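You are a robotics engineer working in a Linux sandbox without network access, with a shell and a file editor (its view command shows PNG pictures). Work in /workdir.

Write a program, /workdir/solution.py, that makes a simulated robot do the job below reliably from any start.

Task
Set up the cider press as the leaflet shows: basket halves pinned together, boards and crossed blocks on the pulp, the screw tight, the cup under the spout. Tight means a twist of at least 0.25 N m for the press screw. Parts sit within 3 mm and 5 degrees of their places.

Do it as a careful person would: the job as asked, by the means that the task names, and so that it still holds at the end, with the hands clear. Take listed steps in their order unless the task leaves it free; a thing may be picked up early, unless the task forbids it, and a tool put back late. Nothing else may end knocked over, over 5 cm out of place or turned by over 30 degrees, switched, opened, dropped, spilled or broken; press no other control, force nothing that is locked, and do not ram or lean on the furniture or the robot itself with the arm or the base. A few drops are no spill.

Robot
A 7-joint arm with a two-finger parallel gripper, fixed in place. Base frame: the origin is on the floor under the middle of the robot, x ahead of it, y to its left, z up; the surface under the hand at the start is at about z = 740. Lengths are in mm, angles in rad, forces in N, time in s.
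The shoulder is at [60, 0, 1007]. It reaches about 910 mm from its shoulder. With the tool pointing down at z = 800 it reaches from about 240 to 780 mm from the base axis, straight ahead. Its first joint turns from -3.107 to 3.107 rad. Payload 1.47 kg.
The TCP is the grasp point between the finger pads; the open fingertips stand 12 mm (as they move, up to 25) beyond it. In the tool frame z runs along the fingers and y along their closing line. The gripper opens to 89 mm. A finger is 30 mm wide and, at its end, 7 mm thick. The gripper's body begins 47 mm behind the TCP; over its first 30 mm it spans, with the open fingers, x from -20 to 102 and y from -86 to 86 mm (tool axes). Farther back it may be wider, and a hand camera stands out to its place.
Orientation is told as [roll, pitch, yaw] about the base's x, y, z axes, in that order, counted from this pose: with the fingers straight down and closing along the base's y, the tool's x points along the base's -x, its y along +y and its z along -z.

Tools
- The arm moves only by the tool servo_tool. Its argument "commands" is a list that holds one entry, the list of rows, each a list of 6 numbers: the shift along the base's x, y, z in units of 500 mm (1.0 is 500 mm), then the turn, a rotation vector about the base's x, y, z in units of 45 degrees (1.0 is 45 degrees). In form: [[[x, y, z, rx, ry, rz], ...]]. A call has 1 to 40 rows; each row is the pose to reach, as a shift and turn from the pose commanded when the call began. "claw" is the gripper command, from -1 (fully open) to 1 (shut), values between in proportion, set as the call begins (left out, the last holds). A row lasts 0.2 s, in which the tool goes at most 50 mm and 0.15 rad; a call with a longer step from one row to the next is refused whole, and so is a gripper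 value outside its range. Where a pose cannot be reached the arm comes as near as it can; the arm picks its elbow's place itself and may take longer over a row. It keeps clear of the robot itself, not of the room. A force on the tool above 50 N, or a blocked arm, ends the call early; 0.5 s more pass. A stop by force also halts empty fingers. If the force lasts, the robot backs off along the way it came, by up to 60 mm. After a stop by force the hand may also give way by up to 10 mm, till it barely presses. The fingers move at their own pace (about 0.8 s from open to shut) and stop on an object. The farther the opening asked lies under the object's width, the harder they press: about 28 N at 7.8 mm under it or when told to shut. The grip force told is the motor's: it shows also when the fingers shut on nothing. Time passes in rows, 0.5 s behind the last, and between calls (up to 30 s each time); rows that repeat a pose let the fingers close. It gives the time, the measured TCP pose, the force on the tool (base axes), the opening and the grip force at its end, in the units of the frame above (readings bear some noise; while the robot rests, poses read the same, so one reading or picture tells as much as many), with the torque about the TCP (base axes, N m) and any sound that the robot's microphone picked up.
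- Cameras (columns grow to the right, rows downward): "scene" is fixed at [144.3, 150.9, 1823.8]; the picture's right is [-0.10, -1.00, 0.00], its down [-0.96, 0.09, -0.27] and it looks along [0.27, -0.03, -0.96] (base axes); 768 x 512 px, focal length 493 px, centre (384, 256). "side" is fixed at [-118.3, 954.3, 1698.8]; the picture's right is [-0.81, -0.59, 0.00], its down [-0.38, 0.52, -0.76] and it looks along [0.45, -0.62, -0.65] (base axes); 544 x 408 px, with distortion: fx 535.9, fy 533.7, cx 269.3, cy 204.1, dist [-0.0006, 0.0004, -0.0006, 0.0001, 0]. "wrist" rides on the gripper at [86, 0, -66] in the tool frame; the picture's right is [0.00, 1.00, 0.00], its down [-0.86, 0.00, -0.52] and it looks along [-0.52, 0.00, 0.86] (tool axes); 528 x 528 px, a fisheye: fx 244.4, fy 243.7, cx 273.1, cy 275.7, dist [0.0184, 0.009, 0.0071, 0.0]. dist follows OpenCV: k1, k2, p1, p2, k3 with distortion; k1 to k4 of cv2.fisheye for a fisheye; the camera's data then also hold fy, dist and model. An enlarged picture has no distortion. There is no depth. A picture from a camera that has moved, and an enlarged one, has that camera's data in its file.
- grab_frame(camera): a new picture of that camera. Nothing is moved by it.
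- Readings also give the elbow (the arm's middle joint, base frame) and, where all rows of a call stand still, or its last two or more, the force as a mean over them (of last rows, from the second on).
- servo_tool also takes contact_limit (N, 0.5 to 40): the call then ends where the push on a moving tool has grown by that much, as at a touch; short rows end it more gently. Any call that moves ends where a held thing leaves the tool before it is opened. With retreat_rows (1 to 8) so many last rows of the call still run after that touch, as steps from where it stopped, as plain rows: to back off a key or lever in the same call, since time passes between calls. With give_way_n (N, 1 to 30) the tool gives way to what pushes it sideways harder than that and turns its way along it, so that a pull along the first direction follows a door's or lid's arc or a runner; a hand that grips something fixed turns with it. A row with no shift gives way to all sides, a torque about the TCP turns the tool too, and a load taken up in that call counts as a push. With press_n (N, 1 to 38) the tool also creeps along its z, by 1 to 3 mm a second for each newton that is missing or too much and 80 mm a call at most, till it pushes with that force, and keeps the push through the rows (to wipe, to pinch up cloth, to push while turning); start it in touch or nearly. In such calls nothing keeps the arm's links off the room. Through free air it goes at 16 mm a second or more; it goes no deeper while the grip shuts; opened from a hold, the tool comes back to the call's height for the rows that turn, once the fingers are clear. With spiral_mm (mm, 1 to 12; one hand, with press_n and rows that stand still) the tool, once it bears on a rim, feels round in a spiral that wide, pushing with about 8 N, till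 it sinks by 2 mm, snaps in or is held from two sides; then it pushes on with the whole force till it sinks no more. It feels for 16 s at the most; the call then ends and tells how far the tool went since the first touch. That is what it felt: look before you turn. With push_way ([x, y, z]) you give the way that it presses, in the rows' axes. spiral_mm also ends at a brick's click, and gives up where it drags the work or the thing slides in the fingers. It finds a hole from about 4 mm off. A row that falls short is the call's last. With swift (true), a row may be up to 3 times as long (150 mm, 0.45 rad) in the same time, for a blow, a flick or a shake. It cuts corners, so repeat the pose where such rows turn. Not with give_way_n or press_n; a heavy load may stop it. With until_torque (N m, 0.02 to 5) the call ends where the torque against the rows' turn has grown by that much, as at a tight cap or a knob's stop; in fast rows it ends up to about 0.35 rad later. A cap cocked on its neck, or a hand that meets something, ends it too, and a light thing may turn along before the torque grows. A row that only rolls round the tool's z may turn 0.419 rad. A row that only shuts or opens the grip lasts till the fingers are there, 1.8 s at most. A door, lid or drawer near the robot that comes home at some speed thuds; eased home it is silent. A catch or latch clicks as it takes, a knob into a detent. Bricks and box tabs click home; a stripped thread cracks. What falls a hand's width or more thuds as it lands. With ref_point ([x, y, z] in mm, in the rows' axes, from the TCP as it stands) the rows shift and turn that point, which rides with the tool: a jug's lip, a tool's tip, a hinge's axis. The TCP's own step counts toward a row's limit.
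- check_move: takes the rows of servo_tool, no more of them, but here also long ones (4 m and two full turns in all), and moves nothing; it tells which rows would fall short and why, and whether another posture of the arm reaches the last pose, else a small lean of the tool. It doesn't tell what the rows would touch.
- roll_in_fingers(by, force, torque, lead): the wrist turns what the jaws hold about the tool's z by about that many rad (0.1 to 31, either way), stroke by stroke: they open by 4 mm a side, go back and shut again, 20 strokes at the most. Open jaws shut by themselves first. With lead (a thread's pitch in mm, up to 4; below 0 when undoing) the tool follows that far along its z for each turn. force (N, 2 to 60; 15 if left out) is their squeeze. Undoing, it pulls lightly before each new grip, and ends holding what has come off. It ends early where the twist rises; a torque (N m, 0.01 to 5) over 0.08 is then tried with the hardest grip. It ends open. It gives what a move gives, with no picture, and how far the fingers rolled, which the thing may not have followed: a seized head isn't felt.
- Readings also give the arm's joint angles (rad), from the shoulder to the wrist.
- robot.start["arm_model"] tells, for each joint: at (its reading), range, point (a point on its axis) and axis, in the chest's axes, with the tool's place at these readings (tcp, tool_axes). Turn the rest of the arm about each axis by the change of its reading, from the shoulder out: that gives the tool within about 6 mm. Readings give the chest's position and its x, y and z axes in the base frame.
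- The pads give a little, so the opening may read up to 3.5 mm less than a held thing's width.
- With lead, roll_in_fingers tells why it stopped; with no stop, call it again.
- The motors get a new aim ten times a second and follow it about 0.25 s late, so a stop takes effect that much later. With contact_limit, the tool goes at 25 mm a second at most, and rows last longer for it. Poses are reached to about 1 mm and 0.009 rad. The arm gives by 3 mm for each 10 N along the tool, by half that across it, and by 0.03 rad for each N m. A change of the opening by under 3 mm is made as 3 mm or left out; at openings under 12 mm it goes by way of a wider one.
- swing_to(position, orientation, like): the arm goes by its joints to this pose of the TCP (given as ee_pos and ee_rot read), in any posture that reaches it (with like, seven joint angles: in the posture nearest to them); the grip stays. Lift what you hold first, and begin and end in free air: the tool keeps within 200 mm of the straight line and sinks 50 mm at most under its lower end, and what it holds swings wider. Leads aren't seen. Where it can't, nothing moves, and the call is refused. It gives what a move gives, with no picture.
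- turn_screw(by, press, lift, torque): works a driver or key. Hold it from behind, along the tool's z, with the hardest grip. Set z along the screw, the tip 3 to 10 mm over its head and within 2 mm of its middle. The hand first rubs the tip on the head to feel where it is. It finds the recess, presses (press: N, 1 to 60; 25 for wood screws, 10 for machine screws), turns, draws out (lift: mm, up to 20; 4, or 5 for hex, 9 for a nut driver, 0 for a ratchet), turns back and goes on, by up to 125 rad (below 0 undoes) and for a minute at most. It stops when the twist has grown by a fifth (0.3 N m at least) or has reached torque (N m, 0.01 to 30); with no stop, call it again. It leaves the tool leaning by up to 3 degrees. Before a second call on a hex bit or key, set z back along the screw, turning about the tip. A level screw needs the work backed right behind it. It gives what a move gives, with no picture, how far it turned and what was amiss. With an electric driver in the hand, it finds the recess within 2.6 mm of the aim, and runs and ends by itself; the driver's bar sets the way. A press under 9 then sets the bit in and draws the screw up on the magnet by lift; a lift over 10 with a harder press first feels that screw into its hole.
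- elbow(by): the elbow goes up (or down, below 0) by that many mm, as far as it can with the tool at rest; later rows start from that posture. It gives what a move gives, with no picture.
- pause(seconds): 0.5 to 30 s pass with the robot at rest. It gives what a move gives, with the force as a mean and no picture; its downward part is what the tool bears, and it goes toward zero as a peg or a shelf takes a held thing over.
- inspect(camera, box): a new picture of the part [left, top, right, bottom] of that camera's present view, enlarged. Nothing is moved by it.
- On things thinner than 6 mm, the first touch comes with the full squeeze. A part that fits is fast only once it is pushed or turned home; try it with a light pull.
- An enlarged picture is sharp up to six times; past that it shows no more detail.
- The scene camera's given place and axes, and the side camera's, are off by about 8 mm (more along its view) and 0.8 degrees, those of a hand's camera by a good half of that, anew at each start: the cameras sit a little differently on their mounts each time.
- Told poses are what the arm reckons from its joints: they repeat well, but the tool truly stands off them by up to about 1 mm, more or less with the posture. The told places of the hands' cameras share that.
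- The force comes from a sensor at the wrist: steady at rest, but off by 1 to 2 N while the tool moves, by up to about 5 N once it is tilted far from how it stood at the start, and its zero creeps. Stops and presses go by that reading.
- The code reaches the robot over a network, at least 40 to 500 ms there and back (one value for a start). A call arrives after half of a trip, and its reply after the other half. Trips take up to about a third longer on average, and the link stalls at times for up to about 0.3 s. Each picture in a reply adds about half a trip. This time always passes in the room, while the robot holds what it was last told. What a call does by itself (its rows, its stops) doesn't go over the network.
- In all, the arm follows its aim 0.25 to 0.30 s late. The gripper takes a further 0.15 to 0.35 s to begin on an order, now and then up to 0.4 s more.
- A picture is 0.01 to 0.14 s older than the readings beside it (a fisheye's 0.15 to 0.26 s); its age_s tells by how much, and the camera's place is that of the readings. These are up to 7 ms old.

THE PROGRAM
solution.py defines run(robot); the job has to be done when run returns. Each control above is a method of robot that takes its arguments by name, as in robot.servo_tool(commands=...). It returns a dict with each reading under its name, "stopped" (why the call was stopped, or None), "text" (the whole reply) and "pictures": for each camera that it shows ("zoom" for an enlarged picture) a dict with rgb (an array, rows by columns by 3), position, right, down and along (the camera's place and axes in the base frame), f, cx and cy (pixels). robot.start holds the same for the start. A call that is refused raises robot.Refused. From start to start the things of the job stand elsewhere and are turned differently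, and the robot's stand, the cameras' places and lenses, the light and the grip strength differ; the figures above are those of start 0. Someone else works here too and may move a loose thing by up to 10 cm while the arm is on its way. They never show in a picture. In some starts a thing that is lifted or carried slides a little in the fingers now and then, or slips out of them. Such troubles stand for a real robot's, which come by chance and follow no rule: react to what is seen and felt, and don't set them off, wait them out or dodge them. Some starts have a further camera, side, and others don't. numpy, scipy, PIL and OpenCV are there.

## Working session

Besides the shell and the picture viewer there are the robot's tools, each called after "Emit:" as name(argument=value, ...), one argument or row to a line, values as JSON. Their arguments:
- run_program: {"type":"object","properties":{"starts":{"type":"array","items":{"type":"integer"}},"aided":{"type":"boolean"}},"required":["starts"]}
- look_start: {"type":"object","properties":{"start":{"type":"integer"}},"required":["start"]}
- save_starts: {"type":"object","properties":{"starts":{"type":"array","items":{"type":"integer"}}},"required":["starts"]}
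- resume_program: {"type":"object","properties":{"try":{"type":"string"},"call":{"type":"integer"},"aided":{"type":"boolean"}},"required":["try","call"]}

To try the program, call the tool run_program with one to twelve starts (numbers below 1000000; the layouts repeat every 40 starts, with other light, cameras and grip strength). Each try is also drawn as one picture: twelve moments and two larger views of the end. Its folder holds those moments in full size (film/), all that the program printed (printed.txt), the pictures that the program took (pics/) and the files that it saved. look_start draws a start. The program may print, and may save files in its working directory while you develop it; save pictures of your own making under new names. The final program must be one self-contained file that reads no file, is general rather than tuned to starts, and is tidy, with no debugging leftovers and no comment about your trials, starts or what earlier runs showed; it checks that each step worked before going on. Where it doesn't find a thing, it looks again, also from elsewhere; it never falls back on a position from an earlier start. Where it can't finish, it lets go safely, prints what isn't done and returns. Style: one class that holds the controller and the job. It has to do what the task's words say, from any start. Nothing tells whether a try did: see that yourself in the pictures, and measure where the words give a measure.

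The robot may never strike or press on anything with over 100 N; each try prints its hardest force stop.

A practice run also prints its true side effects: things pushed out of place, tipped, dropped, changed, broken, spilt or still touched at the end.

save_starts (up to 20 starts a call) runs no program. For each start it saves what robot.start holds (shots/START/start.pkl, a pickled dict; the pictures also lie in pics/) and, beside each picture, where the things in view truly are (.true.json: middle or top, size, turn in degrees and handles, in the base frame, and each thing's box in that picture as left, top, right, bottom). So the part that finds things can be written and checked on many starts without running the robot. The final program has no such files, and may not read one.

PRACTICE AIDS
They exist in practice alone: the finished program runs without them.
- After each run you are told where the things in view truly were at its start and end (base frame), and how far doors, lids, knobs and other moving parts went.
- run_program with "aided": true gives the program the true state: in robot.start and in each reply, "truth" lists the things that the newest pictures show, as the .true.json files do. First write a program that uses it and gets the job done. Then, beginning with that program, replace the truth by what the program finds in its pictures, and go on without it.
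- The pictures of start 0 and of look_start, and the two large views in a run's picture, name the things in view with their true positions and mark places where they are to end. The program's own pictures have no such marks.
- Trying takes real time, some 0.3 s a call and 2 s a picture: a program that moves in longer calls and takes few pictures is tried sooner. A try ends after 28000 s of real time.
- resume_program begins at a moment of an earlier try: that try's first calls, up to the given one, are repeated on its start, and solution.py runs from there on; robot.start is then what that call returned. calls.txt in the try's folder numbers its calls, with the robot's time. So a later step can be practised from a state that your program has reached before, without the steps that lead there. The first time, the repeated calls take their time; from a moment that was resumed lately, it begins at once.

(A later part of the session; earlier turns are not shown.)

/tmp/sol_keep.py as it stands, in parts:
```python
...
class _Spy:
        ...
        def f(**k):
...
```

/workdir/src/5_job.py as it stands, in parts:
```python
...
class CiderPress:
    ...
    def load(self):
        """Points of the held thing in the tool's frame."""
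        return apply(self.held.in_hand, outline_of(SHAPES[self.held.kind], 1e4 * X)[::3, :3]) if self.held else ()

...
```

View /tmp/m.png

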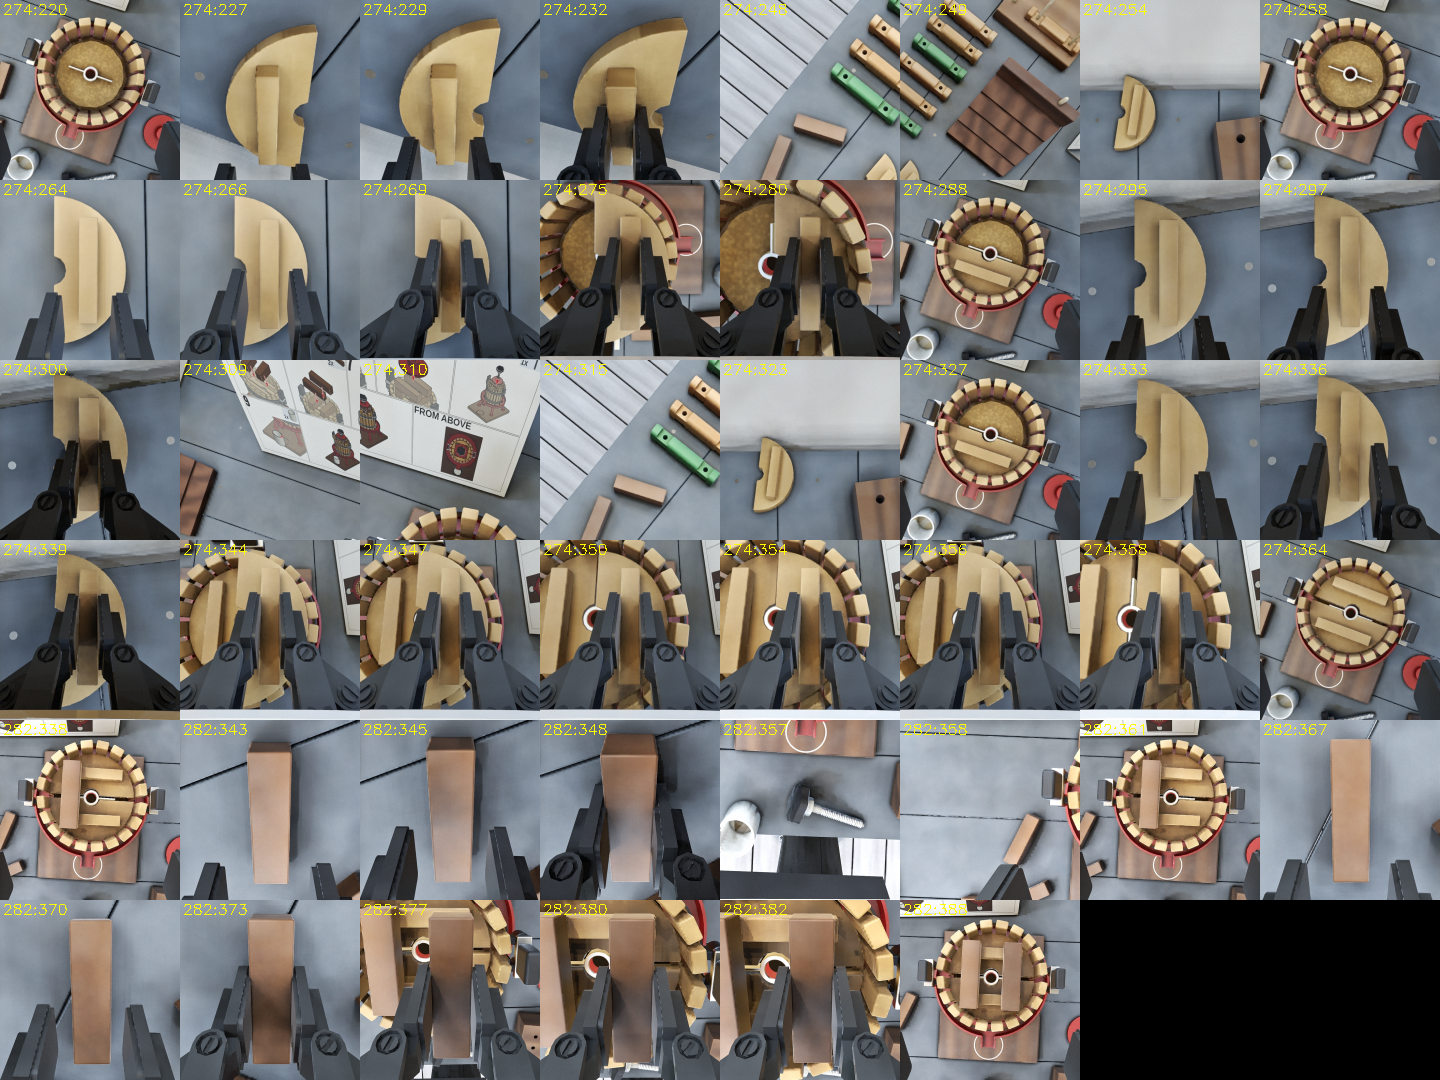

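```bash
cd /workdir; cat > /tmp/q.py <<'E'
import glob,json,numpy as np,cv2
rows=[]
for d in sorted(glob.glob('/workdir/runs/046_*')):
    L=lambda p:[(int(f.split('/')[-1][:3]),json.load(open(f))) for f in sorted(glob.glob(d+'/pics/*'+p+'.json'))]
    W,Zs=L('wrist'),L('zoom'); top=np.array(W[-1][1]['position'])
    rev=[n for n,w in W if np.linalg.norm(np.array(w['position'])-top)<8]
    axis=top[:2]*(1+20/np.linalg.norm(top[:2])); s=''
    for a,b in zip([0]+rev,rev):
        t=''
        for n,z in Zs:
            if a+1<n<b:
                p,al=np.array(z['position']),np.array(z['along']); low=p[2]<1120
                g=p+al*(min(170,(p[2]-750)/max(-al[2],.1)))
                t+='.' if not low else 'p' if np.linalg.norm(g[:2]-axis)<125 and g[2]>800 else 'b'
        s+=' '+(t[-9:] or '-')
    print(d[-3:],s)
E
python3 /tmp/q.py
```

```text
272  ...bbb.pp bbb.pp bbbpppp bbbpppp bbbppp bbbppp bbbppp bbbppp bbbppp bbb.pp bbbppp bbb..p .. bbbbbb bbbbbb
273  ...bbb.pp bbb.pp bbbpppp bbbpppp bbbppp bbbppp pppppp bbbppp bbbppp bbbppp bbbppp bbbppp bbb..p .. bbbbbb
274  ...bbb.pp pppppp bbb.pp bbbpppp bbbpppp bbb ... bbbppp bbb .... bbppppppp pppppp pppppp bbbppp .pppppp bbbppp bbbppp .ppppp bbbppp bbbppp bbbppp .. bbbbbb
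275  ...bbb.pp bbb.pp bbbbbpppp bbppppppp bbbppp bbbppp bb.. bbbppp bbbppp bbbppp bbbppp bbbppp bbb..p .. bbbbbb
276  ...bbb.pp bbb.pp bbbpppp bbbpppp bb.... bbbppp bbbppp pppppp bbbppp bbbppp bbbppp bbbppp bbbppp bbbppp .. bbbbbb bbbbbb
277  ......... .bbb.pp bb.. bbb.pp bbbbbpppp bbbpppp bbbppp bbbbbppp bbbppp bbbppp bbbppp bbbppp bbbppp bbbbbbppp .. bbbbbb
278  ..bbb.ppp bbb.pp bbbbbpppp bbbbpppp bbbppp bbbppp pppppp bbbppp bbbppp bbbb.... bbbbppp bbbppp bbbppp bbbppp .. bbbbbb
279  bbbbbb.pp bbb.pp pppppp pppppp bbbbpppp bbbpppp bbbppp pppppp bb.... bbbppp bbbppp bbbppp pppppp pppppp bbbppp bbbppp bbbppp bbbbb..p .. bbbbbb
280  ...bbb.pp .bbb.pp bbbpppp bbbbbpppp bbbppp bbbppp bbbppp bbbbbppp bbbppp bbbppp bbbppp bbbbbbppp .. bbbbbb
281  .bbbb.ppp pppppp bbb.pp bbbpppp bbbbpppp bbbppp bbbppp bbbppp bbbppp bbbppp bbbppp bbbppp bbb..p .. bbbbbb bbbbbb
282  ...bbb.pp bbb.pp pppppp bbbpppp pppppp bbbpppp pppppp bbbppp bbbppp bbbppp bbb . bbbppp bbbppp bbbppp bbbppp bbbbbppp .. bbbbbb
283  ...bbb.pp pppppp .bbb.pp bbbbpppp pppppp bbbpppp bbbppp .bbbppp bbbppp bb.. bbbppp bbbppp bbbppp bbbppp bbb..p .. bbbbbb
```

```bash
cd /workdir; cat > /tmp/q.py <<'E'
import glob,json,numpy as np,cv2
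rows=[]
for s,k in ((275,6),(276,4),(277,2),(278,9),(279,8),(283,9)):
    d=f'/workdir/runs/046_start{s}'
    W=[(int(f.split('/')[-1][:3]),json.load(open(f))) for f in sorted(glob.glob(d+'/pics/*wrist.json'))]
    top=np.array(W[-1][1]['position']); rev=[0]+[n for n,w in W if np.linalg.norm(np.array(w['position'])-top)<8]
    fs=[f for f in sorted(glob.glob(d+'/pics/*zoom.png')) if rev[k]+1<int(f.split('/')[-1][:3])<rev[k+1]][:8]; ims=[]
    for f in fs:
        im=cv2.resize(cv2.imread(f),(160,160),interpolation=cv2.INTER_AREA); cv2.putText(im,f'{s}:'+f.split('/')[-1][:3],(2,14),0,.5,(0,255,255),1); ims.append(im)
    rows.append(np.hstack(ims+[np.zeros((160,160,3),np.uint8)]*(8-len(ims))))
cv2.imwrite('/tmp/m.png',np.vstack(rows))
E
python3 /tmp/q.py; sed -n 989,1024p src/5_job.py
```

```text
    def take(self, plan):
        thing, grip = plan.thing, plan.grip
        nudging = plan.nudging = plan.spot and plan.spot.thing is thing
        self.set_opening(grip.opening)
        was = thing.pose

        def before_grip(back):
            return thing.pose @ inv(idle_turn(thing, was)) @ grip.tool @ shift(z=-back)

        if not nudging:
            self.travel(self.with_room(shift(z=max(0, BENCH_Z + 165 - before_grip(70)[2, 3])) @ before_grip(70), 0))
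            if not self.check_loose(self.picture(), was[:3, 3], 220) or displacement(thing, was) > 8:
                raise Setback(f"something has been moved near the {thing.kind}")
        self.travel(before_grip(70))
        for back in (35, 0):
            if self.track(thing, self.look(thing), 5) > 8:
                raise Setback(f"the {thing.kind} has been moved")
            if not self.line(before_grip(back), 8, contact_limit=6):
                raise Setback(f"the fingers met something on their way to the {thing.kind}")
        if nudging:  # the view from above tells the better how far to shift it, the close one how far to turn it
            self.track(thing, self.look(thing), 3)
            plan.target = shift(*apply(thing.pose - was, MIDDLES[thing.kind])) @ plan.target
        self.set_opening(-1)
        if abs(self.gap - grip.width + 1.5) > 4.5:
            raise Setback(f"the fingers missed the {thing.kind}")
        self.track_gripped(thing)
        plan.target = plan.target @ idle_turn(thing, was)
        ways = plan.ways if nudging else self.way_out(thing)
        thing.way_back = Record(thing=thing, grip=grip, target=thing.pose, ways=ways[::-1], spot=None)
        self.held, thing.grip_gap, thing.in_hand = thing, self.gap, inv(self.tool) @ thing.pose
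        dbg("   bias", self.gap, err(thing), hand_err(self, thing.pose, True))  #D
        if nudging:
            plan.spot.thing = None
        if not self.carry([shift(*way) @ thing.pose for way in ways], 10, 15):
            raise Setback(f"the {thing.kind} did not come up")
```

View /tmp/m.png

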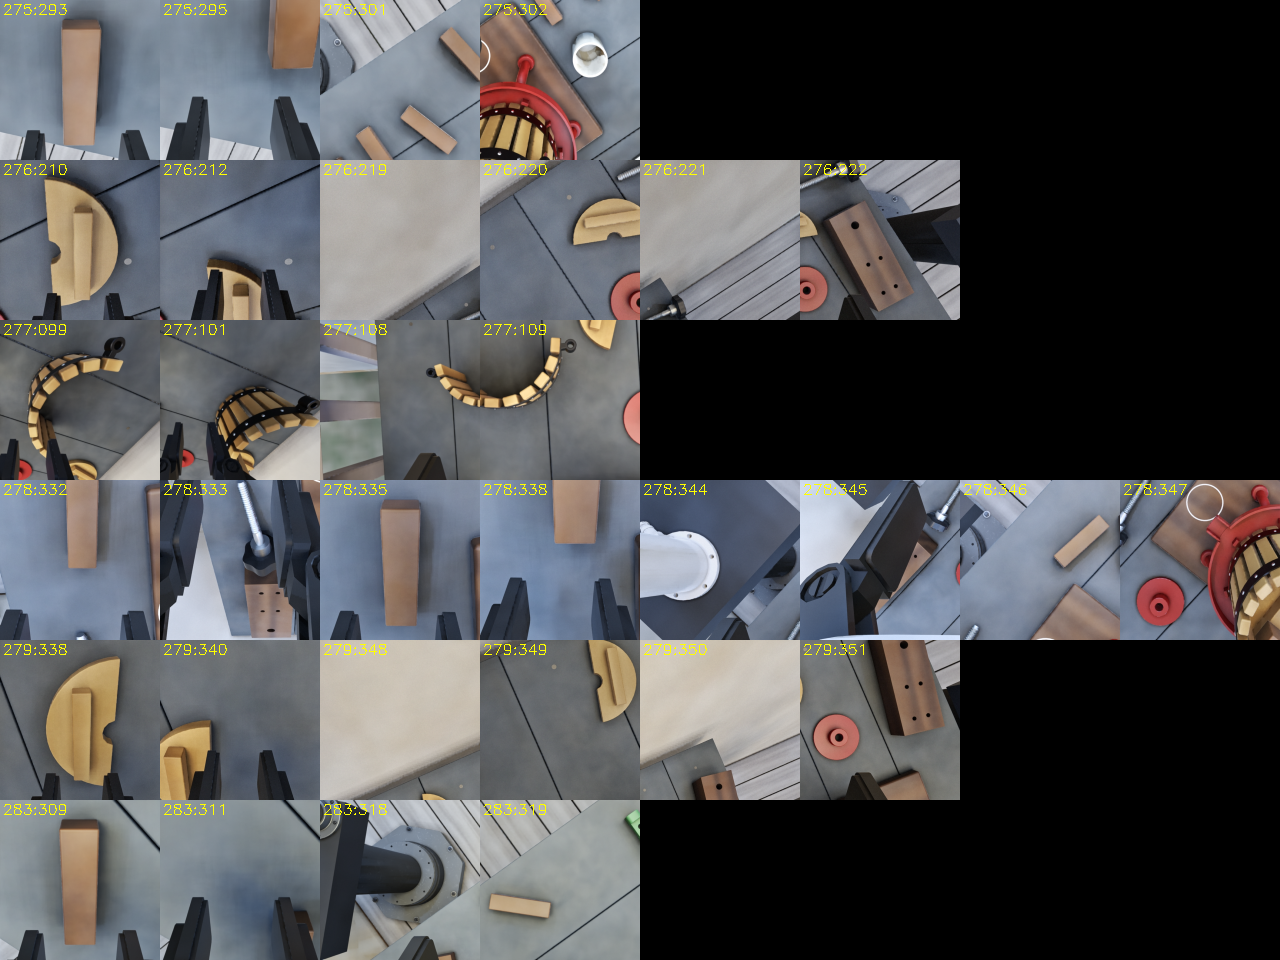

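```bash
cd /workdir; cmp solution.py runs/046_start283/solution.py && echo "identical to the tested file"; grep -nE "^(import|from) |^class |^def run" solution.py; echo "--- leftovers:"; grep -nE "open\(|pickle|imwrite|imread|truth|dbg|traceback|#D|TODO" solution.py; echo "--- comments on trials:"; grep -niE '(#|""").*(trial|earlier run|start [0-9]|layout|tuned)' solution.py; echo "--- prints:"; grep -n "print(" solution.py
```

```text
identical to the tested file
6:from collections import Counter
7:from contextlib import suppress
8:from functools import lru_cache
9:from itertools import combinations, permutations, product
10:from types import SimpleNamespace as Record
12:import cv2
13:import numpy as np
14:from numpy import pi, radians
15:from numpy.linalg import inv, norm
16:from scipy.ndimage import maximum_filter, maximum_filter1d
17:from scipy.spatial import ConvexHull
18:from scipy.spatial.transform import Rotation
19:from scipy.stats import qmc
899:class CiderPress:
2142:def run(robot):
--- leftovers:
--- comments on trials:
--- prints:
2126:                print("The cider press is set up.")
2139:        print(f"Stopped, because {trouble}. Not done: {', '.join(self.undone())}.")
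```

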